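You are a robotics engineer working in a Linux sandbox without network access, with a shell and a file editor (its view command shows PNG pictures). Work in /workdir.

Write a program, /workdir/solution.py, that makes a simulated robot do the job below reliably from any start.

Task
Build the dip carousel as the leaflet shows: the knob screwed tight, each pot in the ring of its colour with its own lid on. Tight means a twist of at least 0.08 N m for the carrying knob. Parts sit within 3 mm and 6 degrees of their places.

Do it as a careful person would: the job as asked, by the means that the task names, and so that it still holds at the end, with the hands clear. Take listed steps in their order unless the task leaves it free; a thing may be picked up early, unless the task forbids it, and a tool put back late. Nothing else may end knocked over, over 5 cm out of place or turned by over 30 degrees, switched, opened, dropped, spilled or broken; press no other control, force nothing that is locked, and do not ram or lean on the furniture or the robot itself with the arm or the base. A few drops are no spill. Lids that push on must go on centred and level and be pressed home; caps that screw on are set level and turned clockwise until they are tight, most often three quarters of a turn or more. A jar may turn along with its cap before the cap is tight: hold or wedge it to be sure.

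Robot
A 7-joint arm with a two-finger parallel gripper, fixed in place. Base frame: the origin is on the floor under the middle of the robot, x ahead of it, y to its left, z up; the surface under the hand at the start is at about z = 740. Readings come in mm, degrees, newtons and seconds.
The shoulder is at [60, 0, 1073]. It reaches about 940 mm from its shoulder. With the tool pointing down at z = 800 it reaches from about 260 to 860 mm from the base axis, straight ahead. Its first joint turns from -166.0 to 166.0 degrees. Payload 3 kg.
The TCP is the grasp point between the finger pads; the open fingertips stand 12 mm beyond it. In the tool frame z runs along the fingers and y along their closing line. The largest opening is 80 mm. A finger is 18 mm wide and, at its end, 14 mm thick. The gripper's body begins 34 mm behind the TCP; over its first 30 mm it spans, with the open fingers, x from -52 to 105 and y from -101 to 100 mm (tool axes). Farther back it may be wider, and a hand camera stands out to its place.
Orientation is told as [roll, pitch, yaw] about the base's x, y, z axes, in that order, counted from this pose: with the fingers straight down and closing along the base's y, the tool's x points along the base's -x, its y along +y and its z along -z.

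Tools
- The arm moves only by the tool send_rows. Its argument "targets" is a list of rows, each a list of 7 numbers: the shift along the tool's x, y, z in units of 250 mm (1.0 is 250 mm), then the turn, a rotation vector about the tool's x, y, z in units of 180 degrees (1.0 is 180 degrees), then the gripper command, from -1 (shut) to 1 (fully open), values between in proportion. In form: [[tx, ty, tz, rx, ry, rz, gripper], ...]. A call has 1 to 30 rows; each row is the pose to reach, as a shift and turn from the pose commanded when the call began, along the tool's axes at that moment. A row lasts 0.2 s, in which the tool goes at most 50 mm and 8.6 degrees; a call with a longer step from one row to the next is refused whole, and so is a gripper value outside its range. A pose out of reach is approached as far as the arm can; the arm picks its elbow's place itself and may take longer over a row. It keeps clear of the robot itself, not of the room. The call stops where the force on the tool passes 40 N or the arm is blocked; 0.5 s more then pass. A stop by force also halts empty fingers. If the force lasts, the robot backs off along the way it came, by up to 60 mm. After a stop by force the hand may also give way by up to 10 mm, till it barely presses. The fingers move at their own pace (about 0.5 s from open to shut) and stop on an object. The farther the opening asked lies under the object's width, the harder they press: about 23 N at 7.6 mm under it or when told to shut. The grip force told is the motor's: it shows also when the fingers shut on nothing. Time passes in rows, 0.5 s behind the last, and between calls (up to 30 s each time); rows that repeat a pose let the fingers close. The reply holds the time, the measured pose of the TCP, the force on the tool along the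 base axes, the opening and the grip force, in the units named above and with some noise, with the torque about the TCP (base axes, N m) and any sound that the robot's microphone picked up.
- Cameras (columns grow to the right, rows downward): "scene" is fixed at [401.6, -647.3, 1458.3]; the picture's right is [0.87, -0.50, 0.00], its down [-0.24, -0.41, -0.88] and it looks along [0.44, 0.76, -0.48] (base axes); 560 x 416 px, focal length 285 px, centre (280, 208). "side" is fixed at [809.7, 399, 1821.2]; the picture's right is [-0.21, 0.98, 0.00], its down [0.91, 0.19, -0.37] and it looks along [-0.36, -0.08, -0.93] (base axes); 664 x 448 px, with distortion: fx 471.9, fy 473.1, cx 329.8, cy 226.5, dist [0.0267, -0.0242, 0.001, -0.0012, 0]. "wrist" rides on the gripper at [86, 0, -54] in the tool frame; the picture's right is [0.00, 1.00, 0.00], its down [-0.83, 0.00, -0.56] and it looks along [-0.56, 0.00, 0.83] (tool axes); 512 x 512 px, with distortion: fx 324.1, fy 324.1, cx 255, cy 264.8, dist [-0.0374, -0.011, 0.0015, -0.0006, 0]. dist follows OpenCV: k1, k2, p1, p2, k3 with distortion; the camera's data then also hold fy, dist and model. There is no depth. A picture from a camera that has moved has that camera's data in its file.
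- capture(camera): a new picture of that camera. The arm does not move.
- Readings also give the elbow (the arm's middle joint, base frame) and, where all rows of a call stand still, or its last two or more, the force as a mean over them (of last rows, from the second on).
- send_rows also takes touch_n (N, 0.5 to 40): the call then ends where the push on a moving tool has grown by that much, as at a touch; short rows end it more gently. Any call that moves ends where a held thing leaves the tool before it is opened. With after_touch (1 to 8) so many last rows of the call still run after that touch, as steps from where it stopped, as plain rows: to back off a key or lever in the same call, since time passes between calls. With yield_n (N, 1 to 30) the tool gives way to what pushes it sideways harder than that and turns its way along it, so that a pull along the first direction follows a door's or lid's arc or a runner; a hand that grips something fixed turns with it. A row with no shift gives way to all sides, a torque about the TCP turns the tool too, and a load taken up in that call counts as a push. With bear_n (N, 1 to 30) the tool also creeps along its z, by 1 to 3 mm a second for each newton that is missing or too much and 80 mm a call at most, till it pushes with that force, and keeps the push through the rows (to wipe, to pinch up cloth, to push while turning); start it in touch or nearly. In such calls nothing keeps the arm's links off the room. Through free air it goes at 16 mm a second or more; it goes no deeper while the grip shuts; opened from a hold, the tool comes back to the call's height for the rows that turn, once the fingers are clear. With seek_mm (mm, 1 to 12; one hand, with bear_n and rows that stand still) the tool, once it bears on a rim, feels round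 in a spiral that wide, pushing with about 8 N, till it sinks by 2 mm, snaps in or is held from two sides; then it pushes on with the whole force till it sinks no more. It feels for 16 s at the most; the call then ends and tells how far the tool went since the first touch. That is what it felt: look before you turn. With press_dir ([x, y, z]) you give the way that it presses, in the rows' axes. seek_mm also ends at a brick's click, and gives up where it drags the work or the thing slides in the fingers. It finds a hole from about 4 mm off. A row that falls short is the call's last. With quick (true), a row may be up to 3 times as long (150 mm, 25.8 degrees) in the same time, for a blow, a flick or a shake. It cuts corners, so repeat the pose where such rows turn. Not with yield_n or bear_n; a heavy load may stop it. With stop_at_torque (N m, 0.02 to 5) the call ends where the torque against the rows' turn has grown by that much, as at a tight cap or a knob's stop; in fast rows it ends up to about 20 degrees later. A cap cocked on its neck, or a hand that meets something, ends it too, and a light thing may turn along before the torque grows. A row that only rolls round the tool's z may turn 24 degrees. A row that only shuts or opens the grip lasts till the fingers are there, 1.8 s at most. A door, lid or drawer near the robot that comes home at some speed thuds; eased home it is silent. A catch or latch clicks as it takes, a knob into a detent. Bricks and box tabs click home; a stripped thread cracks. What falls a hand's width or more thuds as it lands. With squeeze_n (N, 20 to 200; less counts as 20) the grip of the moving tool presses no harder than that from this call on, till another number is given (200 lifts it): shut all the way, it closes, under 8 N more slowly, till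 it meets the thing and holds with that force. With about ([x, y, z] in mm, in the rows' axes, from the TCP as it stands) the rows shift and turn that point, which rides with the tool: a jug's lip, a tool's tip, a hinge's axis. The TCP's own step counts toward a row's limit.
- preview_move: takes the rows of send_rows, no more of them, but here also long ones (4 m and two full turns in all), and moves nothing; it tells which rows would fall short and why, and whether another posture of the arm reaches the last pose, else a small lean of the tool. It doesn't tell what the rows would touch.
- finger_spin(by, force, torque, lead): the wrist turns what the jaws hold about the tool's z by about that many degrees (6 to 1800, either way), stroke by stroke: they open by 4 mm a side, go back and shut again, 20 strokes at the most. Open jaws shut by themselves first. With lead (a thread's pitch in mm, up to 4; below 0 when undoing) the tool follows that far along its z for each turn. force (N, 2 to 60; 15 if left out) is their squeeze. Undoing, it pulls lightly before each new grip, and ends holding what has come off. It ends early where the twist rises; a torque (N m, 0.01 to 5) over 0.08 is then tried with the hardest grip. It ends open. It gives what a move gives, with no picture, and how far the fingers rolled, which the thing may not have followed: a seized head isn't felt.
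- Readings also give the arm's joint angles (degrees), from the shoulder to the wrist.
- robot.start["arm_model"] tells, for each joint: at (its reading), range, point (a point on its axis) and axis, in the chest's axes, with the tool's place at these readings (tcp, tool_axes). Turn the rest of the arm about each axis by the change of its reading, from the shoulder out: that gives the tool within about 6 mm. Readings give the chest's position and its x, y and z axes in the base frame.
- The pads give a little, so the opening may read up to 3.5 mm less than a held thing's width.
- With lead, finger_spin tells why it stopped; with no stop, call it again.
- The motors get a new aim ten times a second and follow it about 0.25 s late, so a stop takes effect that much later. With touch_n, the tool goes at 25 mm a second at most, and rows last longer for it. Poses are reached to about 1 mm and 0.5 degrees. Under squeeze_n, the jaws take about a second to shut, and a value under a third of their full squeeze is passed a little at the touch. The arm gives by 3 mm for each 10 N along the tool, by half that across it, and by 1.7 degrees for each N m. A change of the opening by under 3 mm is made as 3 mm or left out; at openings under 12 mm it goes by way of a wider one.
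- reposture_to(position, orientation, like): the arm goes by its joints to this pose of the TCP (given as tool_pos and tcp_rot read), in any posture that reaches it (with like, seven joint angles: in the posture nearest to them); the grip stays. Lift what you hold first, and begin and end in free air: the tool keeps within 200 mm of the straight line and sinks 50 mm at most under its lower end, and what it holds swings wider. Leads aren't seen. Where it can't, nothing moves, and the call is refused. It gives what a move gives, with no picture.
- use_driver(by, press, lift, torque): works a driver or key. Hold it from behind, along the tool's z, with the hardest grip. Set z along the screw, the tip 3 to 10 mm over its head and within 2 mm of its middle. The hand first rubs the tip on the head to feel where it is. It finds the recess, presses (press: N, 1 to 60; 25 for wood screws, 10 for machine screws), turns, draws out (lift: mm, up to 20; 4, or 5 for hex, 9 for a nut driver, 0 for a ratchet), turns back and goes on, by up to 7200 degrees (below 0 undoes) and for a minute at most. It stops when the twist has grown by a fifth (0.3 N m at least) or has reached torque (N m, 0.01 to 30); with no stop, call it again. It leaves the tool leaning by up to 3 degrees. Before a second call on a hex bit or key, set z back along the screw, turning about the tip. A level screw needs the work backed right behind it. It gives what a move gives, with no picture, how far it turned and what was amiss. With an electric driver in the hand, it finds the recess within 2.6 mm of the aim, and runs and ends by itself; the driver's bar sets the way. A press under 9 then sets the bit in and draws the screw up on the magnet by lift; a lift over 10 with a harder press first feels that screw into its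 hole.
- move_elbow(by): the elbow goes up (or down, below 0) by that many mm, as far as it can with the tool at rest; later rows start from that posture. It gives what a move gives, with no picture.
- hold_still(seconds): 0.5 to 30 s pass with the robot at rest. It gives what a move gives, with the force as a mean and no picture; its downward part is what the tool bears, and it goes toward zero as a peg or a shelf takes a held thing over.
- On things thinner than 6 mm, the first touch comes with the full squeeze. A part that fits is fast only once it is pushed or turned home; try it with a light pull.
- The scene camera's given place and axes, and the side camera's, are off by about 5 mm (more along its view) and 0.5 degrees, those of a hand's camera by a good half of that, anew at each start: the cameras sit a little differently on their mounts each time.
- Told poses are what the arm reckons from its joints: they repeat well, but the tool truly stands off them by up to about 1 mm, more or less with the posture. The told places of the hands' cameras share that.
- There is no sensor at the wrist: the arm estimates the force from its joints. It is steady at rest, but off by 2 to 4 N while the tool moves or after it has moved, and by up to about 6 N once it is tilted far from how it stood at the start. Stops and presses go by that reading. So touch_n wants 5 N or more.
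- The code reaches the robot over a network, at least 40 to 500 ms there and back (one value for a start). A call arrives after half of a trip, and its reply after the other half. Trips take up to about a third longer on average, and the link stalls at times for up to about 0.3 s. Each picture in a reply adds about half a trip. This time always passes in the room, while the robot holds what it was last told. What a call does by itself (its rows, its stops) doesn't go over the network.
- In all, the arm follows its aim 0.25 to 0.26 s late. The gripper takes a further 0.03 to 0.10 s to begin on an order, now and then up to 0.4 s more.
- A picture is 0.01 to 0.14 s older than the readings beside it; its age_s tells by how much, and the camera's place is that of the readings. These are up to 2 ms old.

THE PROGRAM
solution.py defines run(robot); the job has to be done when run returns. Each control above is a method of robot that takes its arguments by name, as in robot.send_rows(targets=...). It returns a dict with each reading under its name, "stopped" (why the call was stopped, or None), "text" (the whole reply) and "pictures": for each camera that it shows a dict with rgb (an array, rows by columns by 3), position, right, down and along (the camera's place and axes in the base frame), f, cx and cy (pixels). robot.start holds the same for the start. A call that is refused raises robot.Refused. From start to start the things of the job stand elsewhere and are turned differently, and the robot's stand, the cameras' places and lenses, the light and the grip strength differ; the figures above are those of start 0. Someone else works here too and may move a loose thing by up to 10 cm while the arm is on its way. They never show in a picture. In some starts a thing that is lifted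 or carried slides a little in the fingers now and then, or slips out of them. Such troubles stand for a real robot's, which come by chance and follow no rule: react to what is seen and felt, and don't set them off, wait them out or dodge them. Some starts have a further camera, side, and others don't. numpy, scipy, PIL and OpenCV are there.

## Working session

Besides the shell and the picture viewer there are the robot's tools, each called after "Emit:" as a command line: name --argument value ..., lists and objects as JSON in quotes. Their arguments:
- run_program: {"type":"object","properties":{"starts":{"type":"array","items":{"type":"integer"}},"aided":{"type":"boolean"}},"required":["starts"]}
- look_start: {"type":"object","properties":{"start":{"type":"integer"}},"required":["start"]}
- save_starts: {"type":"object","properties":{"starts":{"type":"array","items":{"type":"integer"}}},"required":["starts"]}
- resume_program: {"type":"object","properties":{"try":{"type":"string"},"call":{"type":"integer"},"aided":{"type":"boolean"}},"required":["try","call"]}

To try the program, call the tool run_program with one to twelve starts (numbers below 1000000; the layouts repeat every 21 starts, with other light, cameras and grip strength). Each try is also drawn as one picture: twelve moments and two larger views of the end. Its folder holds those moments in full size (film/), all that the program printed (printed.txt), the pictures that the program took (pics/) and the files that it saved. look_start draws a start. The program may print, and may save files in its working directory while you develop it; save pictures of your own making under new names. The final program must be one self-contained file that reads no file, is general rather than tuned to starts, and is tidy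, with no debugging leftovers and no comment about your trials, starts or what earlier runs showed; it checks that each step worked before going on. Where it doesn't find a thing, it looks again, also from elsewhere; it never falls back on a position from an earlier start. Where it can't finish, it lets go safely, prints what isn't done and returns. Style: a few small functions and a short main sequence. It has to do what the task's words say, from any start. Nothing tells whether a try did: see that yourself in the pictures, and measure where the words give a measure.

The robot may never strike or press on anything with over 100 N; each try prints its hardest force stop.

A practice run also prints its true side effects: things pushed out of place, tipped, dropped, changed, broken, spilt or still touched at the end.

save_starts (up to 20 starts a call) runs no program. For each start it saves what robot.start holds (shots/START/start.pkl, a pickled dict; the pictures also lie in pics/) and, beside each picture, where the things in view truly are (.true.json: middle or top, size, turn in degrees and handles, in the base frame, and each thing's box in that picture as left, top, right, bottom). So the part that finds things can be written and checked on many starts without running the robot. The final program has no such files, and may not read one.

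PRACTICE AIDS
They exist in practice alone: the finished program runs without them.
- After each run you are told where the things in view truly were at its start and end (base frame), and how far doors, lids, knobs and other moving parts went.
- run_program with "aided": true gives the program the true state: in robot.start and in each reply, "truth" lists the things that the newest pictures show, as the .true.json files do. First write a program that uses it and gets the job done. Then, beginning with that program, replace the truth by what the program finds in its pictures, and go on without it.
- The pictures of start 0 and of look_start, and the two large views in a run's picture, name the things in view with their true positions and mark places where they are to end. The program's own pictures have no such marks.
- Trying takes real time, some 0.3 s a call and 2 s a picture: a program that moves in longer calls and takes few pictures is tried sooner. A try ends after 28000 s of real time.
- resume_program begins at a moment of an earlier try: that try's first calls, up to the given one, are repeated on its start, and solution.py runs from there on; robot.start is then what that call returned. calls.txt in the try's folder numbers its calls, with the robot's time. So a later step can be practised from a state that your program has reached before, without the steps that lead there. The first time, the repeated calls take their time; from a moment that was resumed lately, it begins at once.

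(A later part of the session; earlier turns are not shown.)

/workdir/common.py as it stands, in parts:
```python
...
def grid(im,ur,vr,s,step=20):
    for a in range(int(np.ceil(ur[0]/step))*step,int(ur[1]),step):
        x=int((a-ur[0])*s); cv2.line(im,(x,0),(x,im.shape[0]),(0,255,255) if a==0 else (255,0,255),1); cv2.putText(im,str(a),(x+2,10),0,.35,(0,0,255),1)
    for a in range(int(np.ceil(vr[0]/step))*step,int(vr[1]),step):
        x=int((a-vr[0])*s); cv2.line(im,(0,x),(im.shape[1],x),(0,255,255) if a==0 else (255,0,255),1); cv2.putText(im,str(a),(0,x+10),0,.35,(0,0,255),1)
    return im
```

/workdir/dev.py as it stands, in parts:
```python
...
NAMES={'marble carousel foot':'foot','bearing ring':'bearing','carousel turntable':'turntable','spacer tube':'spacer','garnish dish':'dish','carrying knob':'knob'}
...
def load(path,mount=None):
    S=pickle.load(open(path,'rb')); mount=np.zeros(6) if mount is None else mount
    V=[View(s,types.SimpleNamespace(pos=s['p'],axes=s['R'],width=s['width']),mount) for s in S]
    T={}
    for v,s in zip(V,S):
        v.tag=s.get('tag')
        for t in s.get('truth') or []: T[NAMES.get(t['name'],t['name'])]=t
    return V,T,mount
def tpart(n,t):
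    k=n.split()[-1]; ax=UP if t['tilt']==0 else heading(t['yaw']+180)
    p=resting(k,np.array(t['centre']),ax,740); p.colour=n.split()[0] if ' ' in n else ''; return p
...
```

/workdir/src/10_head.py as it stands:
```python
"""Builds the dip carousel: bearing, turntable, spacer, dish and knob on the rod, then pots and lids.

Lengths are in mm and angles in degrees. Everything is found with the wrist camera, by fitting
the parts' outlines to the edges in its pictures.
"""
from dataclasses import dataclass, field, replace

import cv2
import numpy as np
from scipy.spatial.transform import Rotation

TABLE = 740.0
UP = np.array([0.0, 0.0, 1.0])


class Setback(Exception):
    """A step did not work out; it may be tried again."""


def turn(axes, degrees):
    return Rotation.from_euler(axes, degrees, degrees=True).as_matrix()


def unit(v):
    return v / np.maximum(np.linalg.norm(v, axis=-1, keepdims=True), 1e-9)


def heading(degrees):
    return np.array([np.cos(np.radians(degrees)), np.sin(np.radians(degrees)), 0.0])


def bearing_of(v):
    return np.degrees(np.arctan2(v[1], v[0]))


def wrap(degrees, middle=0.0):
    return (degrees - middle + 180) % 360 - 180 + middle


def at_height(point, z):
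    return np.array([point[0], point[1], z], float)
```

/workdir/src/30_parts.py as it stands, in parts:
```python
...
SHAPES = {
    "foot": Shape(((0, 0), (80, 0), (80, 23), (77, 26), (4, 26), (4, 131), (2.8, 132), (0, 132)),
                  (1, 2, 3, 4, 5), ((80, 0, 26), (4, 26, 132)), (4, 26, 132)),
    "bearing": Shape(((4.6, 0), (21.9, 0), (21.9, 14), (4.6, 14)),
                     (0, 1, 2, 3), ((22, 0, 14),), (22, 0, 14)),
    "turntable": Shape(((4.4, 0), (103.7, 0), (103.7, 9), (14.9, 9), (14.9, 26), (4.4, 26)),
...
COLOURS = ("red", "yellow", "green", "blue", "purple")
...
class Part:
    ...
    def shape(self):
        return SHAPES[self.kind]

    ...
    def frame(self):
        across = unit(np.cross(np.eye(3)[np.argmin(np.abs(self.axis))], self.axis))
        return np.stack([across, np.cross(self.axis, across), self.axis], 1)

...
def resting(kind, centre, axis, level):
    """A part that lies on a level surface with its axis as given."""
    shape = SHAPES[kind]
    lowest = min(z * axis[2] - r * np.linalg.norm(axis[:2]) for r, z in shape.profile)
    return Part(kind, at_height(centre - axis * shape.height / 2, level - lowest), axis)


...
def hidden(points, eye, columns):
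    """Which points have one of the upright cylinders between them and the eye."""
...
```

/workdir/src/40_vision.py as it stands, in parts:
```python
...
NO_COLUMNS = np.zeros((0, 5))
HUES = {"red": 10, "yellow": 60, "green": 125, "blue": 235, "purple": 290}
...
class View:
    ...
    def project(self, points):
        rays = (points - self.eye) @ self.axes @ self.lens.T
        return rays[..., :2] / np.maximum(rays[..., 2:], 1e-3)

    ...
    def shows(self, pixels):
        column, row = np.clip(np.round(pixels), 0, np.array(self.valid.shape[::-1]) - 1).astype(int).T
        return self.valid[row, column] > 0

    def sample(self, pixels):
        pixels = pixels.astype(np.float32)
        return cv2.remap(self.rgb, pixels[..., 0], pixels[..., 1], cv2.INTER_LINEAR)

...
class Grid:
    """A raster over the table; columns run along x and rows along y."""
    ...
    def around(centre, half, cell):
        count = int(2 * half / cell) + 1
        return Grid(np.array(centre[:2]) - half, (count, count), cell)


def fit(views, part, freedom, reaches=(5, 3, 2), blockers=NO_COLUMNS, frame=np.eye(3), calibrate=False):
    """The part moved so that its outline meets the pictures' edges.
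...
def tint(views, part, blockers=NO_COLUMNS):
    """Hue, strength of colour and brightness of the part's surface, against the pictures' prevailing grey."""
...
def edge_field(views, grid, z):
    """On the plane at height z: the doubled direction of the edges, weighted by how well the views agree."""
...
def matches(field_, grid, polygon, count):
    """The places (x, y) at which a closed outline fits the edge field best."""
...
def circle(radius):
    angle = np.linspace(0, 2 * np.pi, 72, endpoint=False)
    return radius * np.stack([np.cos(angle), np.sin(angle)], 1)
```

```bash
cd /workdir; cat src/30_parts.py src/40_vision.py; cat dev.py t1.py; cat exp/e6.py
```

```text
# ---------------------------------------------------------------- the parts


@dataclass(frozen=True)
class Shape:
    """A solid of revolution. Heights count from its underside, along its axis."""
    profile: tuple   # corners (radius, height) of its cross-section
    rims: tuple      # the corners that show as edges in a picture
    drums: tuple     # cylinders (radius, from, to) that enclose it
    waist: tuple     # where the jaws take it: (radius, from, to)

    @property
    def radius(self):
        return max(r for r, _ in self.profile)

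    @property
    def height(self):
        return max(z for _, z in self.profile)


SHAPES = {
    "foot": Shape(((0, 0), (80, 0), (80, 23), (77, 26), (4, 26), (4, 131), (2.8, 132), (0, 132)),
                  (1, 2, 3, 4, 5), ((80, 0, 26), (4, 26, 132)), (4, 26, 132)),
    "bearing": Shape(((4.6, 0), (21.9, 0), (21.9, 14), (4.6, 14)),
                     (0, 1, 2, 3), ((22, 0, 14),), (22, 0, 14)),
    "turntable": Shape(((4.4, 0), (103.7, 0), (103.7, 9), (14.9, 9), (14.9, 26), (4.4, 26)),
                       (1, 2, 3, 4, 5), ((104, 0, 9), (15, 9, 26)), (15, 9, 26)),
    "ring": Shape(((26.5, 0), (30.3, 0), (30.3, 8), (26.5, 8)),
                  (0, 1, 2, 3), ((30.5, 0, 8),), (30.5, 0, 8)),
    "spacer": Shape(((4.4, 0), (12.9, 0), (12.9, 50), (4.4, 50)),
                    (0, 1, 2, 3), ((13, 0, 50),), (13, 0, 50)),
    "dish": Shape(((5.2, 0), (29.7, 0), (32.9, 14), (29.8, 14), (27.2, 4.3), (5.2, 4.3)),
                  (0, 1, 2, 3, 4, 5), ((33, 0, 14),), (33, 0, 14)),
    "knob": Shape(((4.8, 0), (10.8, 0), (10.8, 13.2), (15.8, 22), (15.8, 34.2), (10.1, 39), (0, 39), (0, 16),
                   (4.8, 16)), (0, 1, 2, 3, 4, 5), ((11, 0, 13), (16, 13, 39)), (16, 22, 34)),
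    "pot": Shape(((0, 0), (24, 0), (24, 44), (21.6, 44), (21.6, 3), (0, 3)),
                 (1, 2, 3), ((24, 0, 44),), (24, 0, 44)),
    "lid": Shape(((0, 0), (20, 0), (20, 6), (25, 6), (25, 9.2), (7, 14.4), (7, 26.8), (5, 29.4), (0, 29.4)),
                 (1, 3, 4, 5, 7), ((25, 0, 12), (7, 12, 29.4)), (7, 14.4, 28)),
}
COLOURS = ("red", "yellow", "green", "blue", "purple")
RING_CIRCLE = 70.0


@dataclass
class Part:
    kind: str
    pos: np.ndarray                                      # the middle of its underside
    axis: np.ndarray = field(default_factory=UP.copy)
    colour: str = ""
    support: float = 0.0                                 # the share of its outline that the pictures show

    @property
    def name(self):
        return f"{self.colour} {self.kind}".strip()

    @property
    def shape(self):
        return SHAPES[self.kind]

    @property
    def centre(self):
        return self.pos + self.axis * self.shape.height / 2

    @property
    def lean(self):
        return np.degrees(np.arccos(np.clip(self.axis[2], -1, 1)))

    @property
    def frame(self):
        across = unit(np.cross(np.eye(3)[np.argmin(np.abs(self.axis))], self.axis))
        return np.stack([across, np.cross(self.axis, across), self.axis], 1)

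    def columns(self):
        """Upright cylinders (x, y, radius, bottom, top) that enclose the part."""
        level, rise = np.linalg.norm(self.axis[:2]), abs(self.axis[2])
        rows = []
        for radius, low, high in self.shape.drums:
            half = (high - low) / 2
            x, y, z = self.pos + self.axis * (low + half)
            wide = min(np.hypot(radius, half), radius + half * level)
            tall = half * rise + radius * level
            rows.append((x, y, wide, z - tall, z + tall))
        if self.kind == "turntable":
            rows.append((*self.pos[:2], RING_CIRCLE + 30.5, self.pos[2], self.pos[2] + 17))
        return np.array(rows)


def resting(kind, centre, axis, level):
    """A part that lies on a level surface with its axis as given."""
    shape = SHAPES[kind]
    lowest = min(z * axis[2] - r * np.linalg.norm(axis[:2]) for r, z in shape.profile)
    return Part(kind, at_height(centre - axis * shape.height / 2, level - lowest), axis)


def columns_of(parts):
    return np.concatenate([part.columns() for part in parts] + [np.zeros((0, 5))])


def in_solid(profile, radius, z):
    inside = np.zeros(radius.shape, bool)
    for (r0, z0), (r1, z1) in zip(profile, profile[1:] + profile[:1]):
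        if z0 != z1:
            inside ^= ((z0 > z) != (z1 > z)) & (radius < r0 + (z - z0) * (r1 - r0) / (z1 - z0))
    return inside


def outline(part, eye):
    """Points and tangents of the part's rims and flanks, as far as they can be seen from the eye."""
    profile, frame = part.shape.profile, part.frame
    eye = (eye - part.pos) @ frame
    points, tangents = [], []
    for radius, z in (profile[i] for i in part.shape.rims):
        angle = np.linspace(0, 2 * np.pi, int(np.clip(2.5 * radius, 14, 90)), endpoint=False)
        points.append(np.stack([radius * np.cos(angle), radius * np.sin(angle), 0 * angle + z], 1))
        tangents.append(np.stack([-np.sin(angle), np.cos(angle), 0 * angle], 1))
    for (r0, z0), (r1, z1) in zip(profile, profile[1:]):
        if z1 - z0 < 4:
            continue
        cosine = (r0 + (r1 - r0) / (z1 - z0) * (eye[2] - z0)) / max(np.linalg.norm(eye[:2]), 1e-6)
        for side in (-1, 1) if abs(cosine) < 0.8 else ():
            out = heading(bearing_of(eye) + side * np.degrees(np.arccos(cosine)))
            count = int((z1 - z0) / 3)
            edge = out * (r1 - r0) + UP * (z1 - z0)
            points.append(out * r0 + UP * z0 + (np.arange(count)[:, None] + 0.5) / count * edge)
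            tangents.append(np.tile(unit(edge), (count, 1)))
    points, tangents = np.concatenate(points), np.concatenate(tangents)
    rays = points[:, None] + unit(eye - points)[:, None] * np.geomspace(0.8, 100, 24)[:, None]
    seen = ~in_solid(profile, np.hypot(rays[..., 0], rays[..., 1]) + 0.1, rays[..., 2]).any(1)
    return points[seen] @ frame.T + part.pos, tangents[seen] @ frame.T


def hidden(points, eye, columns):
    """Which points have one of the upright cylinders between them and the eye."""
    rise = np.maximum(eye[2] - points[:, 2:], 1e-6)
    first = np.clip((columns[:, 3] - points[:, 2:]) / rise, 0, 1)
    last = np.clip((columns[:, 4] - 1 - points[:, 2:]) / rise, 0, 1)
    way = (eye - points)[:, None, :2]
    gap = columns[:, :2] - points[:, None, :2]
    nearest = np.clip((gap * way).sum(2) / np.maximum((way * way).sum(2), 1e-6), first, last)
    return ((np.linalg.norm(gap - nearest[..., None] * way, axis=2) < columns[:, 2]) & (last > first)).any(1)


# ---------------------------------------------------------------- seeing

NO_COLUMNS = np.zeros((0, 5))
HUES = {"red": 10, "yellow": 60, "green": 125, "blue": 235, "purple": 290}


def finger_boxes(opening):
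    """The fingers as boxes (low corner, high corner) in the tool frame."""
    half = opening / 2
    right = [((-9.5, half, -9), (9.5, half + 14.5, 12)),
             ((-10.5, half + 8, -19), (10.5, half + 21, -9)),
             ((-11, half + 10, -35), (11, half + 27, -19))]
    return right + [((a[0], -b[1], a[2]), (b[0], -a[1], b[2])) for a, b in right]


def box_points(low, high, spacing=np.inf):
    """A lattice of points on the faces of a box, corners included."""
    ticks = [np.linspace(a, b, int((b - a) / spacing) + 2) for a, b in zip(low, high)]
    points = np.stack(np.meshgrid(*ticks), -1).reshape(-1, 3)
    return points[(np.isclose(points, low) | np.isclose(points, high)).any(1)]


class View:
    """One wrist picture without distortion. `mount` is the camera's error (shift, turn), shared by all views."""

    def __init__(self, picture, arm, mount):
        self.mount = mount
        self.told_eye = np.array(picture["position"], float)
        told_axes = np.stack([picture["right"], picture["down"], picture["along"]], 1)
        self.told_axes = Rotation.from_matrix(told_axes).as_matrix()
        self.lens = np.array([[picture["f"], 0, picture["cx"]],
                              [0, picture.get("fy", picture["f"]), picture["cy"]], [0, 0, 1]])
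        rgb = np.asarray(picture["rgb"], np.float32)
        size = rgb.shape[1::-1]
        maps = cv2.initUndistortRectifyMap(self.lens, np.array(picture.get("dist", [0.0] * 5), float), None,
                                           self.lens, size, cv2.CV_32FC1)
        straight = cv2.remap(rgb, *maps, cv2.INTER_CUBIC, borderMode=cv2.BORDER_REPLICATE)
        self.rgb = cv2.GaussianBlur(np.clip(straight, 0, 255), (0, 0), 0.7)
        self.grain = float(np.median(np.linalg.norm(self.rgb[:, 2:] - self.rgb[:, :-2], axis=2)))
        self.valid = np.zeros(rgb.shape[:2], np.uint8)
        self.valid[3:-3, 3:-3] = 1
        margin = 1.0 if mount.any() else 4.0
        for low, high in finger_boxes(arm.width):
            corners = box_points(np.subtract(low, margin), np.add(high, margin))
            self.paint(self.valid, corners @ arm.axes.T + arm.pos, 0)

    @property
    def eye(self):
        return self.told_eye + self.told_axes @ self.mount[:3]

    @property
    def axes(self):
        return self.told_axes @ cv2.Rodrigues(self.mount[3:])[0]

    def project(self, points):
        rays = (points - self.eye) @ self.axes @ self.lens.T
        return rays[..., :2] / np.maximum(rays[..., 2:], 1e-3)

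    def paint(self, image, points, value):
        """Fills the convex hull of the points' pictures."""
        if ((points - self.eye) @ self.axes[:, 2]).min() > 5:
            cv2.fillConvexPoly(image, cv2.convexHull(np.round(self.project(points)).astype(np.int32)), value)

    def shows(self, pixels):
        column, row = np.clip(np.round(pixels), 0, np.array(self.valid.shape[::-1]) - 1).astype(int).T
        return self.valid[row, column] > 0

    def sample(self, pixels):
        pixels = pixels.astype(np.float32)
        return cv2.remap(self.rgb, pixels[..., 0], pixels[..., 1], cv2.INTER_LINEAR)

    def onto(self, image, grid, z):
        """The image as it lies on the level plane at height z."""
        plane = np.array([[grid.cell, 0, grid.corner[0]], [0, grid.cell, grid.corner[1]], [0, 0, z]], float)
        plane[:, 2] -= self.eye
        mapping = self.lens @ self.axes.T @ plane
        flat = cv2.warpPerspective(image, mapping, grid.size, flags=cv2.INTER_LINEAR | cv2.WARP_INVERSE_MAP)
        depth = mapping[2, 0] * np.arange(grid.size[0]) + mapping[2, 1] * np.arange(grid.size[1])[:, None]
        flat[depth + mapping[2, 2] < 1] = 0
        return flat

    def edges(self, part, reach, blockers):
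        """For each point of the outline: its normal in the picture, the way to the edge there, and its clarity."""
        points, tangents = outline(part, self.eye)
        pixels = self.project(points)
        keep = self.shows(pixels) & ~hidden(points, self.eye, blockers)
        if keep.sum() < 8:
            return None
        points, pixels = points[keep], pixels[keep]
        along = unit(self.project(points + 0.1 * tangents[keep]) - pixels)
        normals = along[:, ::-1] * [1, -1]
        steps = np.arange(-reach - 1.5, reach + 1.6, 0.5)
        across = pixels[:, None] + normals[:, None] * steps[:, None]
        ahead, behind = self.sample(across + along[:, None]), self.sample(across - along[:, None])
        values = (ahead + behind + self.sample(across)) / 3
        slope = np.linalg.norm(values[:, 4:] - values[:, :-4], axis=2)
        skew = np.linalg.norm(ahead - behind, axis=2)[:, 2:-2]
        floor = 1.5 * self.grain + 0.06 * values.mean((1, 2))[:, None]
        clarity = slope**2 / (slope**2 + 4 * skew**2 + floor**2)
        peaks = (slope[:, 1:-1] >= slope[:, 2:]) & (slope[:, 1:-1] > slope[:, :-2])
        merit = peaks * clarity[:, 1:-1] * np.exp(-(steps[3:-3] / reach)**2)
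        rows, best = np.arange(len(points)), merit.argmax(1)
        left, middle, right = (slope[rows, best + i] for i in range(3))
        offsets = steps[3:-3][best] + 0.25 * np.clip((left - right) / np.minimum(left - 2 * middle + right, -1e-6), -1, 1)
        return points, normals, offsets, clarity[rows, best + 1] * peaks[rows, best]


@dataclass
class Grid:
    """A raster over the table; columns run along x and rows along y."""
    corner: np.ndarray
    size: tuple
    cell: float

    @staticmethod
    def around(centre, half, cell):
        count = int(2 * half / cell) + 1
        return Grid(np.array(centre[:2]) - half, (count, count), cell)


def fit(views, part, freedom, reaches=(5, 3, 2), blockers=NO_COLUMNS, frame=np.eye(3), calibrate=False):
    """The part moved so that its outline meets the pictures' edges.

    freedom: how far it is expected to be off, in shifts along and turns about the axes of `frame`.
    With calibrate, the camera's mount is corrected too.
    """
    part = replace(part)
    spread = np.array([*freedom[:3], *np.radians(freedom[3:]), *np.multiply([4, 4, 4, 0.01, 0.01, 0.01], calibrate)])
    moved = np.zeros(12)
    for reach in reaches:
        rows, offsets, weights = [], [], []
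        for view in views:
            found = view.edges(part, reach, blockers)
            if found is None:
                continue
            points, normals, offset, clarity = found
            local = (points - view.eye) @ view.axes
            slope = np.c_[normals, -(normals * local[:, :2]).sum(1) / local[:, 2]] * view.lens[0, 0] / local[:, 2:]
            pull = slope @ view.axes.T
            rows.append(np.c_[pull @ frame, np.cross(points - part.centre, pull) @ frame,
                              -slope, -np.cross(local, slope)])
            offsets.append(offset)
            weights.append(clarity**2)
        if not rows:
            break
        rows, offsets, weights = np.concatenate(rows) * spread, np.concatenate(offsets), np.concatenate(weights)
        step = np.zeros(12)
        for scale in (reach, reach / 2, reach / 4, reach / 4):
            weight = 0.3 * weights / (1 + ((offsets - rows @ step) / scale)**2)**2
            step = np.linalg.solve((rows.T * weight) @ rows + np.eye(12), rows.T @ (weight * offsets) - moved)
        moved += step
        step = step * spread
        centre = part.centre + frame @ step[:3]
        part.axis = Rotation.from_rotvec(frame @ step[3:6]).apply(part.axis)
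        part.pos = centre - part.axis * part.shape.height / 2
        views[0].mount += step[6:]
    part.support = support(views, part, blockers)
    return part


def support(views, part, blockers=NO_COLUMNS):
    """The share of the part's outline at which the pictures have an edge."""
    found = [edges for edges in (view.edges(part, 1.5, blockers) for view in views) if edges is not None]
    hits = [clarity * np.exp(-(offsets / 1.5)**2) for _, _, offsets, clarity in found]
    return float(sum(hit.sum() for hit in hits) / (sum(len(hit) for hit in hits) + 10))


def tint(views, part, blockers=NO_COLUMNS):
    """Hue, strength of colour and brightness of the part's surface, against the pictures' prevailing grey."""
    profile = np.array(part.shape.profile, float)
    middles = (profile + np.roll(profile, -1, 0)) / 2
    angle = np.linspace(0, 2 * np.pi, 16, endpoint=False)
    points = np.concatenate([np.stack([r * np.cos(angle), r * np.sin(angle), 0 * angle + z], 1)
                             for r, z in middles if r > part.shape.radius / 2]) @ part.frame.T + part.pos
    colours = []
    for view in views:
        pixels = view.project(points)
        keep = view.shows(pixels) & ~hidden(points, view.eye, blockers)
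        if keep.sum() > 8:
            colours.append(np.log(view.sample(pixels[None, keep])[0] + 8) - view.grey)
    if not colours:
        return 0.0, 0.0, 0.0
    red, green, blue = np.concatenate(colours).T
    chroma = np.median([red - (green + blue) / 2, (green - blue) * 0.866], axis=1)
    return bearing_of(chroma) % 360, np.linalg.norm(chroma), np.median(red + green + blue) / 3


def edge_field(views, grid, z):
    """On the plane at height z: the doubled direction of the edges, weighted by how well the views agree."""
    total, count = np.zeros((*grid.size[::-1], 2), np.float32), np.full(grid.size[::-1], 0.3, np.float32)
    for view in views:
        valid = cv2.erode(view.onto(view.valid, grid, z), np.ones((3, 3), np.uint8))
        x, y, wide, tall = cv2.boundingRect(valid)
        if not wide:
            continue
        window = Grid(grid.corner + grid.cell * np.array([x, y]), (wide, tall), grid.cell)
        blur = 0.4 * grid.cell * view.lens[0, 0] / (view.eye[2] - z)
        flat = view.onto(np.log(cv2.GaussianBlur(view.rgb, (0, 0), blur) + 20), window, z)
        dx, dy = (cv2.Sobel(flat, -1, *order, scale=0.25) for order in ((1, 0), (0, 1)))
        xx, yy, xy = (np.einsum("ijk,ijk->ij", a, b) for a, b in ((dx, dx), (dy, dy), (dx, dy)))
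        crop = np.s_[y:y + tall, x:x + wide]
        total[crop] += np.stack([xx - yy, 2 * xy], -1) * (valid[crop] / (xx + yy + 0.01))[..., None]
        count[crop] += valid[crop]
    return total / count[..., None]


def matches(field_, grid, polygon, count):
    """The places (x, y) at which a closed outline fits the edge field best."""
    half = int(np.abs(polygon).max() / grid.cell) + 2
    kernel = np.zeros((2 * half + 1, 2 * half + 1, 2), np.float32)
    length = 0.0
    for start, end in zip(polygon, np.roll(polygon, -1, 0)):
        side = np.linalg.norm(end - start)
        angle = 2 * np.radians(bearing_of(end - start) + 90)
        samples = int(side) + 1
        column, row = np.round(np.linspace(start, end, samples, endpoint=False) / grid.cell + half).astype(int).T
        np.add.at(kernel, (row, column), np.array([np.cos(angle), np.sin(angle)]) * side / samples)
        length += side
    score = sum(cv2.filter2D(np.ascontiguousarray(field_[..., i]), -1, kernel[..., i] / length) for i in (0, 1))
    rows, columns = np.nonzero((score == cv2.dilate(score, np.ones((7, 7), np.uint8))) & (score > 0.15))
    order = np.argsort(-score[rows, columns])[:count]
    return [(score[rows[i], columns[i]], grid.corner + grid.cell * np.array([columns[i], rows[i]])) for i in order]


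def circle(radius):
    angle = np.linspace(0, 2 * np.pi, 72, endpoint=False)
    return radius * np.stack([np.cos(angle), np.sin(angle)], 1)


import pickle,glob,numpy as np,cv2,time,types
src=''.join(open(f).read() for f in sorted(glob.glob('/workdir/src/*.py')))
exec(src,globals())
NAMES={'marble carousel foot':'foot','bearing ring':'bearing','carousel turntable':'turntable','spacer tube':'spacer','garnish dish':'dish','carrying knob':'knob'}
for c in COLOURS: NAMES[c+' dip pot']=c+' pot'; NAMES[c+' pot lid']=c+' lid'
def load(path,mount=None):
    S=pickle.load(open(path,'rb')); mount=np.zeros(6) if mount is None else mount
    V=[View(s,types.SimpleNamespace(pos=s['p'],axes=s['R'],width=s['width']),mount) for s in S]
    T={}
    for v,s in zip(V,S):
        v.tag=s.get('tag')
        for t in s.get('truth') or []: T[NAMES.get(t['name'],t['name'])]=t
    return V,T,mount
def tpart(n,t):
    k=n.split()[-1]; ax=UP if t['tilt']==0 else heading(t['yaw']+180)
    p=resting(k,np.array(t['centre']),ax,740); p.colour=n.split()[0] if ' ' in n else ''; return p
def overlay(v,parts,z=1,blockers=NO_COLUMNS):
    im=cv2.resize((v.rgb[:,:,::-1]*(.6+.4*v.valid[...,None])).astype(np.uint8),None,fx=z,fy=z,interpolation=cv2.INTER_CUBIC)
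    for p in parts:
        P=outline(p,v.eye)[0]; P=P[~hidden(P,v.eye,blockers)]
        for q in (v.project(P)+.5)*z-.5:
            if abs(q).max()<5000: cv2.circle(im,tuple(np.round(q*8).astype(int)),6,(255,0,255),-1,cv2.LINE_AA,3)
    return im
from dev import *
for f in sorted(glob.glob('runs/011_*/shots.pkl')):
    V,T,m=load(f); t0=time.time()
    g=Grid(np.array([-200.,-600]),(300,400),4.)
    ms=matches(edge_field(V[:5],g,TABLE+24),g,circle(79),3); t1=time.time()
    c=[fit(V[:5],resting('foot',at_height(p,0),UP,TABLE),(10,10,0,0,0,0)) for s,p in ms]
    print(f[9:16],[(round(float(s),2),round(k.support,2)) for (s,p),k in zip(ms,c)],round(t1-t0,2),end=' ')
    foot=max(c,key=lambda k:k.support)
    foot=fit(V[10:],foot,(10,10,5,0,0,0),(12,8,6,4,3,2,2),calibrate=True)
    print(np.round(foot.pos-[*T['foot']['centre'][:2],740],2),round(foot.support,2),np.round(m[:3],1),np.round(np.degrees(m[3:]),2),round(time.time()-t1,2),[round(v.grain,1) for v in V[:3]])
    print('   per view',[np.round(fit([v],foot,(3,3,0,0,0,0),(2,2)).pos-foot.pos,1)[:2].tolist() for v in V[10:]])
    out=[]
    for n,t in T.items():
        if n in NAMES.values() and n!='foot':
            p0=tpart(n,t); p=fit(V[:10],p0,(5,5,0,0,0,10*(t['tilt']>0))); out.append((n[:1]+n.split()[-1][:3],round(float(np.linalg.norm(p.centre-p0.centre)),1),round(p.support,2)))
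    print('   ',' '.join(f'{a}:{b},{c}' for a,b,c in out))
import pickle
def run(robot):
    a=Arm(robot); S=[]; T={t['name']:t for t in robot.start['truth']}
    def shot(tag):
        rep=robot.capture(camera='wrist'); d=dict(rep['pictures']['wrist']); d.update(tag=tag,p=a.pos,R=a.axes,width=a.width,q=a.reply['joint angles'],truth=rep['truth'],post=posture(a.pos,a.axes)); S.append(d)
        for t in rep['truth']: T[t['name']]=t
    for az in (-30,0,30,60,90):
        a.travel(at_height(SHOULDER+400*heading(az),1060),az,5,1060); shot('inner')
    F=np.array(T['marble carousel foot']['centre']); af=azimuth(F)
    for d in (40,20,0,-22,-45):
        a.move(at_height(SHOULDER+620*heading(af+d),1060),af+d,10); shot('outer')
    for dy,tilt in ((-85,10),(0,20),(85,10),(175,0)):
        R=tool_axes(af+dy,tilt); c=at_height(F,800)-230*(R@np.array([-.56,0,.83])); p=c-R@np.array([86,0,-54.])
        a.move(p,af+dy,tilt); shot('calib')
    a.move(at_height(F,915),af,0); shot('rod')
    pickle.dump(S,open('shots.pkl','wb'))
```

View /workdir/start0/pics/000_scene.png

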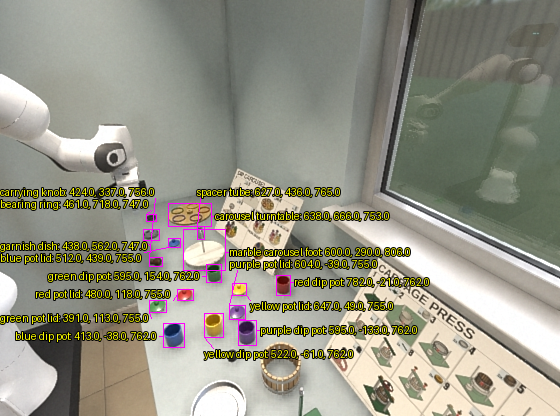

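```bash
cd /workdir; ls v runs | head -80; cat > mont.py <<'E'
from dev import *
import sys
V,T,m=load(sys.argv[1])
ims=[cv2.resize(v.rgb[:,:,::-1].astype(np.uint8),(384,384),interpolation=cv2.INTER_AREA) for v in V]
while len(ims)%5: ims.append(ims[0]*0)
cv2.imwrite('v/m.png',np.vstack([np.hstack(ims[i:i+5]) for i in range(0,len(ims),5)]))
E
python mont.py runs/011_start42/shots.pkl
```

```text
runs:
003_start0
004_start0
005_start0
006_start11
007_start11
008_start11
009_start11
010_start11
011_start42
011_start44
011_start46
011_start48
011_start50
011_start53
011_start58
011_start61

v:
a.png
b.png
m0.png
m1.png
m2.png
m3.png
```

View /workdir/v/m.png

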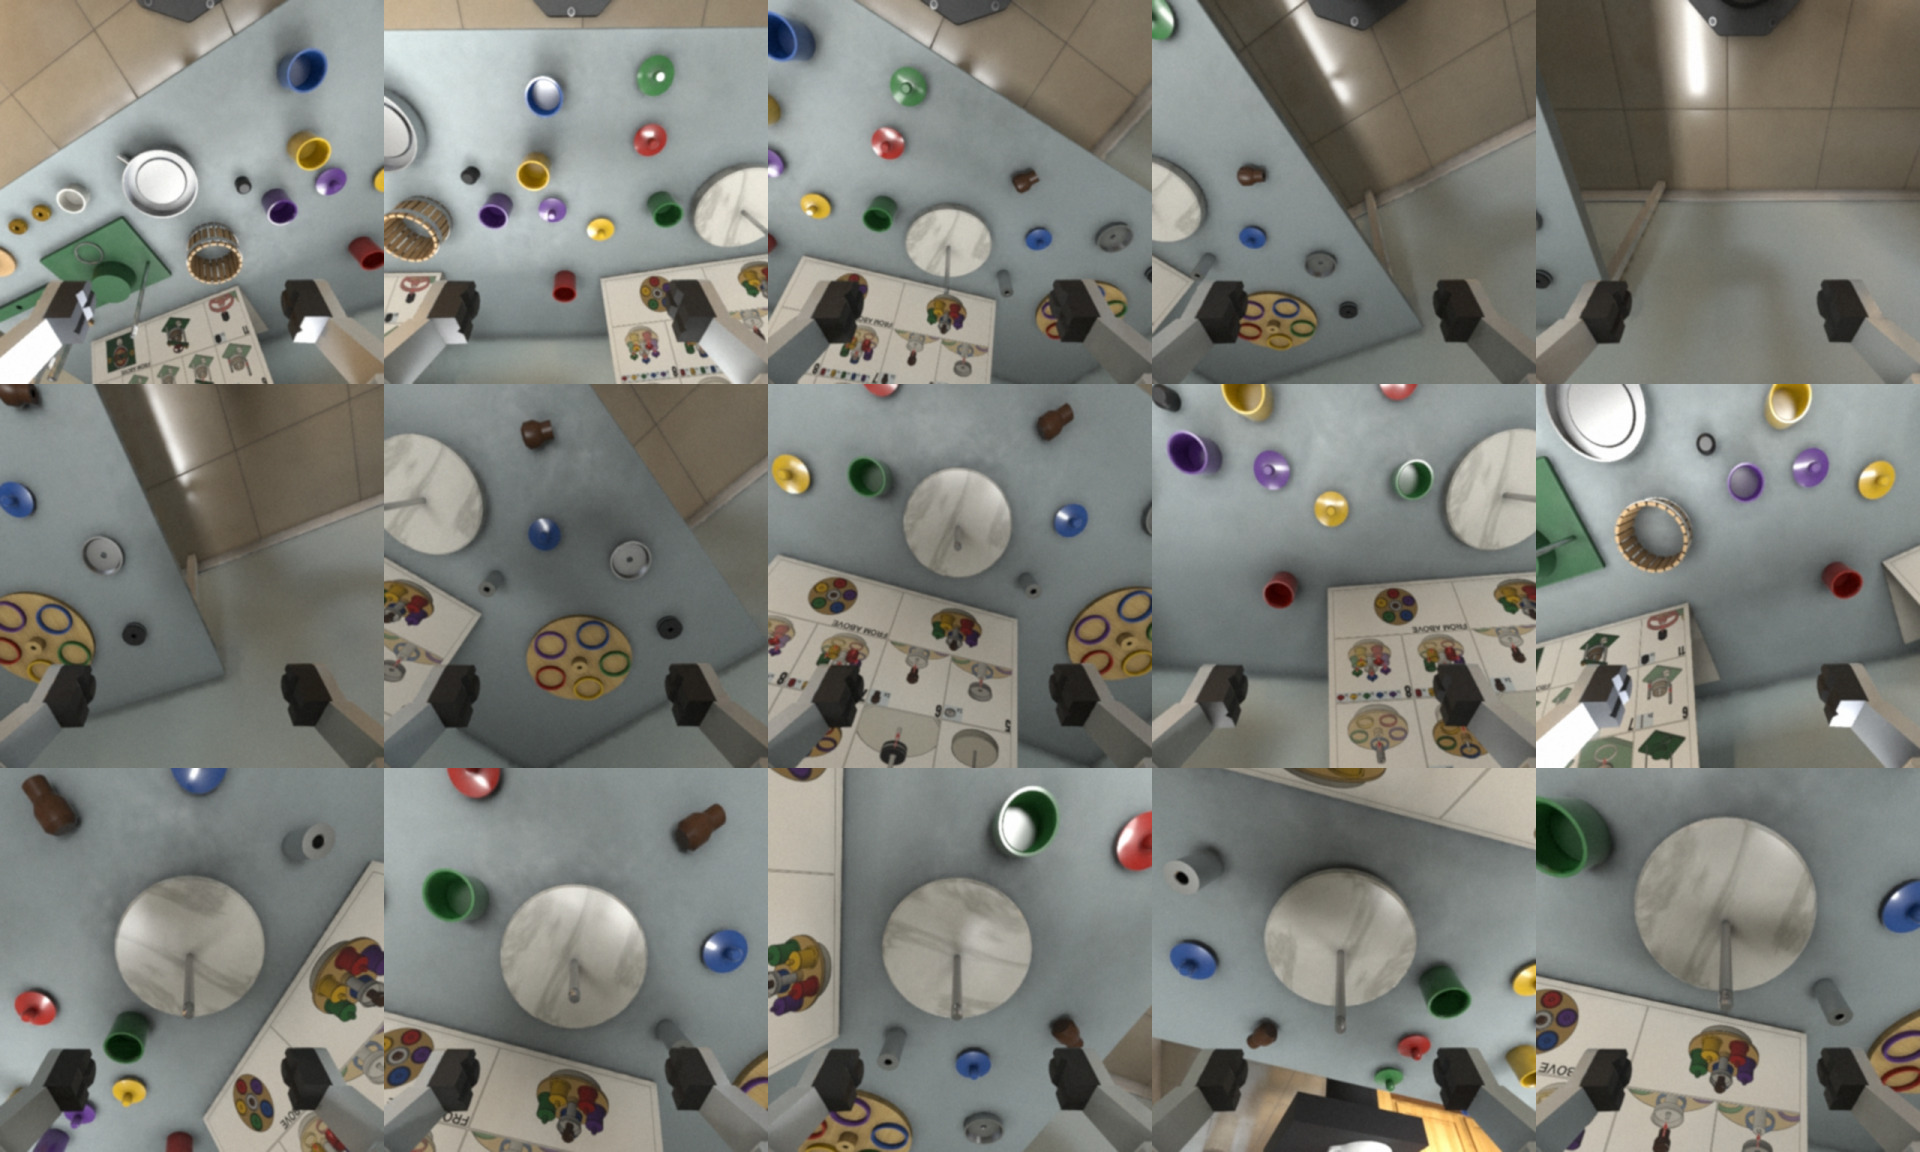

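```bash
cd /workdir; cat > t2.py <<'E'
from dev import *
def ring_colour(V,c,rs):
    P=np.concatenate([np.c_[circle(r),np.zeros(72)]+c for r in rs]); out=[]
    for v in V:
        px=v.project(P); k=v.shows(px)
        if k.sum()>30: out.append(np.median(np.log(v.sample(px[None,k])[0]+8),0))
    return np.array(out)
for f in sorted(glob.glob('runs/011_*/shots.pkl')):
    V,T,m=load(f)
    foot=resting('foot',np.array(T['foot']['centre']),UP,TABLE)
    foot=fit(V[10:],foot,(10,10,5,0,0,0),(12,8,6,4,3,2,2),calibrate=True)
    w=ring_colour(V,foot.pos+26*UP,(30,45,60)); t=ring_colour(V,foot.pos,(110,125,140))
    print(f[9:16],'white',np.round(np.exp(np.median(w,0))),np.round(w.mean(1).std(),2),'table',np.round(np.exp(np.median(t,0))),np.round(t.mean(1).std(),2),np.round((t-t.mean(1,keepdims=True)).std(0),3))
    for v in V: v.grey=np.median(w,0)
    out=[]
    for n,t in sorted(T.items()):
        if n in NAMES.values() and n!='foot':
            p0=tpart(n,t); p=fit(V[:10],p0,(5,5,0,0,0,10*(t['tilt']>0))); h=tint(V,p); out.append(f"{n[:1]+n.split()[-1][:3]}:{h[0]:.0f},{h[1]:.2f},{h[2]:.1f}")
    print('   ',' '.join(out))
E
python t2.py
```

```text
start42 white [168. 166. 155.] 0.14 table [124. 131. 129.] 0.08 [0.004 0.001 0.005]
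    bbea:217,0.08,-1.3 blid:217,0.69,-0.6 bpot:219,0.51,-0.3 ddis:213,0.06,-0.5 glid:137,0.35,-0.4 gpot:140,0.29,-0.6 kkno:19,0.26,-1.0 plid:263,0.39,-0.2 ppot:261,0.33,-0.3 rlid:358,0.60,-0.5 rpot:358,0.62,-0.9 sspa:203,0.10,-0.5 ttur:43,0.41,-0.5 ylid:50,0.70,-0.1 ypot:49,0.48,-0.1
start44 white [183. 179. 170.] 0.18 table [133. 139. 138.] 0.1 [0.003 0.002 0.004]
    bbea:228,0.06,-0.7 blid:218,0.62,-0.5 bpot:218,0.50,-0.7 ddis:205,0.04,-0.5 glid:133,0.32,-0.5 gpot:138,0.32,-0.8 kkno:21,0.32,-1.0 plid:267,0.37,-0.3 ppot:265,0.42,-0.8 rlid:360,0.67,-0.6 rpot:359,0.60,-0.7 sspa:220,0.06,0.3 ttur:43,0.40,-0.5 ylid:51,0.88,-0.4 ypot:49,0.86,-0.5
start46 white [190. 188. 183.] 0.14 table [144. 151. 152.] 0.09 [0.003 0.001 0.003]
    bbea:225,0.06,-1.0 blid:217,0.65,-0.6 bpot:218,0.52,-0.7 ddis:205,0.07,-0.5 glid:133,0.35,-0.7 gpot:137,0.35,-0.8 kkno:20,0.30,-1.1 plid:268,0.42,-0.4 ppot:264,0.32,-0.5 rlid:1,0.89,-0.9 rpot:359,0.55,-0.8 sspa:207,0.09,-0.3 ttur:44,0.41,-0.3 ylid:51,0.95,-0.3 ypot:52,0.76,-0.4
start48 white [202. 199. 193.] 0.12 table [151. 157. 158.] 0.07 [0.003 0.002 0.003]
    bbea:217,0.07,-1.2 blid:219,0.48,-0.3 bpot:219,0.52,-0.7 ddis:209,0.07,-0.4 glid:134,0.34,-0.5 gpot:139,0.33,-0.9 kkno:18,0.22,-1.1 plid:265,0.34,-0.3 ppot:261,0.28,-0.4 rlid:360,0.74,-0.7 rpot:359,0.64,-0.9 sspa:205,0.10,-0.4 ttur:43,0.42,-0.5 ylid:51,0.73,-0.2 ypot:49,0.66,-0.5
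start50 white [167. 166. 164.] 0.1 table [115. 122. 127.] 0.09 [0.004 0.002 0.004]
    bbea:224,0.08,-1.0 blid:222,0.44,-0.2 bpot:218,0.59,-0.7 ddis:207,0.08,-0.4 glid:131,0.32,-0.4 gpot:137,0.41,-1.0 kkno:17,0.25,-0.9 plid:266,0.37,-0.5 ppot:265,0.36,-0.5 rlid:359,0.54,-0.4 rpot:360,0.66,-0.9 sspa:207,0.10,-0.4 ttur:42,0.38,-0.5 ylid:50,0.81,-0.2 ypot:50,0.77,-0.5
start53 white [218. 197. 172.] 0.13 table [170. 164. 148.] 0.08 [0.002 0.001 0.003]
    bbea:229,0.05,-0.9 blid:220,0.53,-0.3 bpot:219,0.46,-0.6 ddis:204,0.08,-0.6 glid:136,0.30,-0.5 gpot:138,0.33,-0.9 kkno:17,0.21,-0.9 plid:267,0.46,-0.3 ppot:262,0.35,-0.7 rlid:359,0.75,-0.6 rpot:358,0.58,-0.8 sspa:204,0.09,-0.5 ttur:44,0.41,-0.3 ylid:53,0.85,-0.3 ypot:50,0.70,-0.5
start58 white [188. 185. 176.] 0.09 table [135. 141. 137.] 0.05 [0.004 0.002 0.004]
    bbea:215,0.07,-1.1 blid:220,0.49,-0.3 bpot:220,0.52,-0.9 ddis:204,0.09,-0.5 glid:136,0.32,-0.4 gpot:137,0.39,-1.0 kkno:18,0.26,-1.0 plid:265,0.36,-0.5 ppot:262,0.34,-0.5 rlid:360,0.61,-0.5 rpot:359,0.68,-0.9 sspa:201,0.09,-0.7 ttur:43,0.43,-0.5 ylid:51,0.81,-0.2 ypot:51,0.75,-0.5
```

```bash
cd /workdir; python - <<'E'
s=open('src/40_vision.py').read()
s=s.replace('''HUES = {"red": 10, "yellow": 60, "green": 125, "blue": 235, "purple": 290}
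''','''

@dataclass
class Camera:
    """What is learnt about the wrist camera from the foot."""
    mount: np.ndarray = field(default_factory=lambda: np.zeros(6))   # shift and turn against its told place
    white: np.ndarray = field(default_factory=lambda: np.zeros(3))   # the marble's colour, as logarithms
''')
s=s.replace('''    """One wrist picture without distortion. `mount` is the camera's error (shift, turn), shared by all views."""

    def __init__(self, picture, arm, mount):
        self.mount = mount
''','''    """One wrist picture without distortion."""

    def __init__(self, picture, arm, camera):
        self.camera = camera
''')
s=s.replace("margin = 1.0 if mount.any() else 4.0","margin = 1.0 if camera.mount.any() else 4.0")
s=s.replace("self.told_axes @ self.mount[:3]","self.told_axes @ self.camera.mount[:3]").replace("cv2.Rodrigues(self.mount[3:])","cv2.Rodrigues(self.camera.mount[3:])").replace("views[0].mount += step[6:]","views[0].camera.mount += step[6:]")
a=s.index('def tint('); b=s.index('def edge_field(')
s=s[:a]+'''def colours_at(views, points, blockers=NO_COLUMNS):
    """The logarithms of the colours in which the views show the points."""
    colours = [np.zeros((0, 3))]
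    for view in views:
        pixels = view.project(points)
        keep = view.shows(pixels) & ~hidden(points, view.eye, blockers)
        if keep.any():
            colours.append(np.log(view.sample(pixels[None, keep])[0] + 8))
    return np.concatenate(colours)


def chroma(colours):
    """Colours without their brightness: the direction is the hue, the length its strength."""
    return colours @ np.array([[1, 0], [-0.5, 0.866], [-0.5, -0.866]], np.float32)


def colour_of(views, part, blockers=NO_COLUMNS):
    """The name of the part's colour: one of HUES, or "grey"."""
    profile = np.array(part.shape.profile, float)
    middles = [(r, z) for r, z in (profile + np.roll(profile, -1, 0)) / 2 if r > part.shape.radius / 2]
    points = np.concatenate([circle(r, z)[::3] for r, z in middles]) @ part.frame.T + part.pos
    colours = colours_at(views, points, blockers)
    tint = np.median(chroma(colours - views[0].camera.white), 0) if len(colours) else np.zeros(2)
    if np.linalg.norm(tint) < 0.15:
        return "grey"
    names = ("brown", *COLOURS) if part.kind == "knob" else COLOURS
    return min(names, key=lambda name: abs(wrap(HUES[name] - bearing_of(tint))))


'''+s[b:]
a=s.index('def circle(')
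s=s[:a]
s=s.replace("""    half = int(np.abs(polygon).max() / grid.cell) + 2
""","""    polygon = polygon[:, :2]
    half = int(np.abs(polygon).max() / grid.cell) + 2
""")
open('src/40_vision.py','w').write(s)
s=open('src/10_head.py').read()
s=s.rstrip('\n')+'''


def circle(radius, z=0.0):
    return np.array([at_height(radius * heading(angle), z) for angle in range(0, 360, 5)])


'''
open('src/10_head.py','w').write(s)
s=open('src/30_parts.py').read()
s=s.replace('''RING_CIRCLE = 70.0
''','''HUES = {"red": 0, "brown": 19, "yellow": 50, "green": 135, "blue": 219, "purple": 264}
FINISHES = {"bearing": "grey", "turntable": "yellow", "spacer": "grey", "dish": "grey", "knob": "brown"}
RING_CIRCLE = 70.0
''')
open('src/30_parts.py','w').write(s)
s=open('dev.py').read()
s=s.replace("mount=np.zeros(6) if mount is None else mount","mount=Camera() if mount is None else mount")
s+='''
def prep(f):
    V,T,cam=load(f)
    foot=resting('foot',np.array(T['foot']['centre']),UP,TABLE)
    foot=fit(V[10:],foot,(10,10,5,0,0,0),(12,8,6,4,3,2,2),calibrate=True)
    cam.white=np.median(colours_at(V,circle(50,26)+foot.pos),0)
    return V,T,cam,foot
'''
open('dev.py','w').write(s)
E
cat > t3.py <<'E'
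from dev import *
LEVELS={'pot':(24,44),'lid':(25,9),'dish':(33,14),'bearing':(22,14),'spacer':(13,50),'turntable':(104,9),'knob':(16,30)}
for f in sorted(glob.glob('runs/011_*/shots.pkl')):
    V,T,cam,foot=prep(f); t0=time.time()
    g=Grid.around(foot.pos-[100,0,0],620,2.5); out=[]
    F={z:edge_field(V,g,TABLE+z) for z in (9,14,16,30,44,50)}
    t1=time.time()
    for n,t in sorted(T.items()):
        if n not in NAMES.values() or n=='foot': continue
        k=n.split()[-1]; r,z=LEVELS[k]; c=np.array(t['centre'][:2])
        if t['tilt']>0:
            pr=np.array(SHAPES[k].profile[1:6],float); poly=np.r_[np.c_[pr[:,1]-19.5,pr[:,0]],np.c_[pr[::-1,1]-19.5,-pr[::-1,0]]]
            ms=sorted([(s,tuple(p),a) for a in range(0,360,20) for s,p in matches(F[16],g,poly@turn('z',a)[:2,:2].T,6)],reverse=True)
            i=[j for j,m in enumerate(ms) if np.linalg.norm(m[1]-c)<8]
            out.append(f"KNOB:{i[:4]},{ms[i[0]][0]:.2f},dyaw{[round(wrap(ms[j][2]-t['yaw']-180)) for j in i[:3]]}" if i else 'KNOB none')
        else:
            ms=matches(F[z],g,circle(r),60); i=[j for j,m in enumerate(ms) if np.linalg.norm(m[1]-c)<6]
            out.append(f"{n[:1]+k[:3]}:{i[0]},{ms[i[0]][0]:.2f}" if i else n+' NONE')
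    print(f[9:16],round(t1-t0,1),round(time.time()-t1,1),' '.join(out))
E
python t3.py
```

```text
start42 1.0 0.9 bbea:2,0.81 blid:1,0.84 bpot:3,0.76 ddis:5,0.72 glid:10,0.65 gpot:2,0.80 KNOB:[0, 1, 32, 36],0.54,dyaw[8, -12, 28] plid:8,0.73 ppot:4,0.76 rlid:7,0.77 rpot:0,0.84 sspa:0,0.58 ttur:0,0.71 ylid:2,0.83 ypot:1,0.80
start44 1.0 1.1 bbea:5,0.61 blid:6,0.82 bpot:2,0.83 ddis:5,0.74 glid:8,0.70 gpot:0,0.86 KNOB:[0, 1, 2, 23],0.64,dyaw[-2, -22, 18] plid:10,0.67 ppot:4,0.82 rlid:4,0.84 rpot:1,0.84 sspa:0,0.82 ttur:0,0.77 ylid:5,0.84 ypot:3,0.83
start46 1.0 1.1 bbea:4,0.80 blid:7,0.78 bpot:1,0.83 ddis:5,0.74 glid:8,0.78 gpot:4,0.80 KNOB:[0, 1, 65],0.53,dyaw[6, -14, -174] plid:9,0.77 ppot:2,0.81 rlid:5,0.81 rpot:3,0.80 sspa:1,0.52 ttur:0,0.76 ylid:0,0.91 ypot:0,0.87
start48 1.0 0.9 bbea:4,0.79 blid:9,0.73 bpot:1,0.78 ddis:5,0.75 glid:7,0.77 gpot:2,0.78 KNOB:[0, 4, 39],0.50,dyaw[1, 21, -179] plid:10,0.60 ppot:4,0.74 rlid:8,0.75 rpot:3,0.76 sspa:0,0.60 ttur:0,0.71 ylid:0,0.87 ypot:0,0.84
start50 1.0 0.9 bbea:4,0.77 blid:9,0.66 bpot:2,0.78 ddis:5,0.57 glid:8,0.69 gpot:4,0.71 KNOB:[0, 3, 67, 91],0.56,dyaw[-7, 13, -167] plid:10,0.66 ppot:3,0.77 rlid:6,0.75 rpot:1,0.79 sspa:0,0.64 ttur:0,0.71 ylid:0,0.89 ypot:0,0.84
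start53 0.8 0.4 bbea:5,0.75 blid:8,0.77 bpot:2,0.80 ddis:5,0.68 glid:10,0.74 gpot:3,0.79 kkno:0,0.71 plid:5,0.79 ppot:4,0.76 rlid:7,0.77 rpot:0,0.83 sspa:0,0.50 ttur:0,0.72 ylid:1,0.88 ypot:1,0.81
start58 0.8 0.8 bbea:4,0.78 blid:9,0.68 bpot:4,0.73 ddis:5,0.56 glid:10,0.62 gpot:1,0.82 KNOB:[0, 52, 65],0.59,dyaw[1, -19, 21] plid:8,0.71 ppot:3,0.77 rlid:5,0.79 rpot:2,0.81 sspa:10,0.39 ttur:0,0.71 ylid:0,0.87 ypot:0,0.86
```

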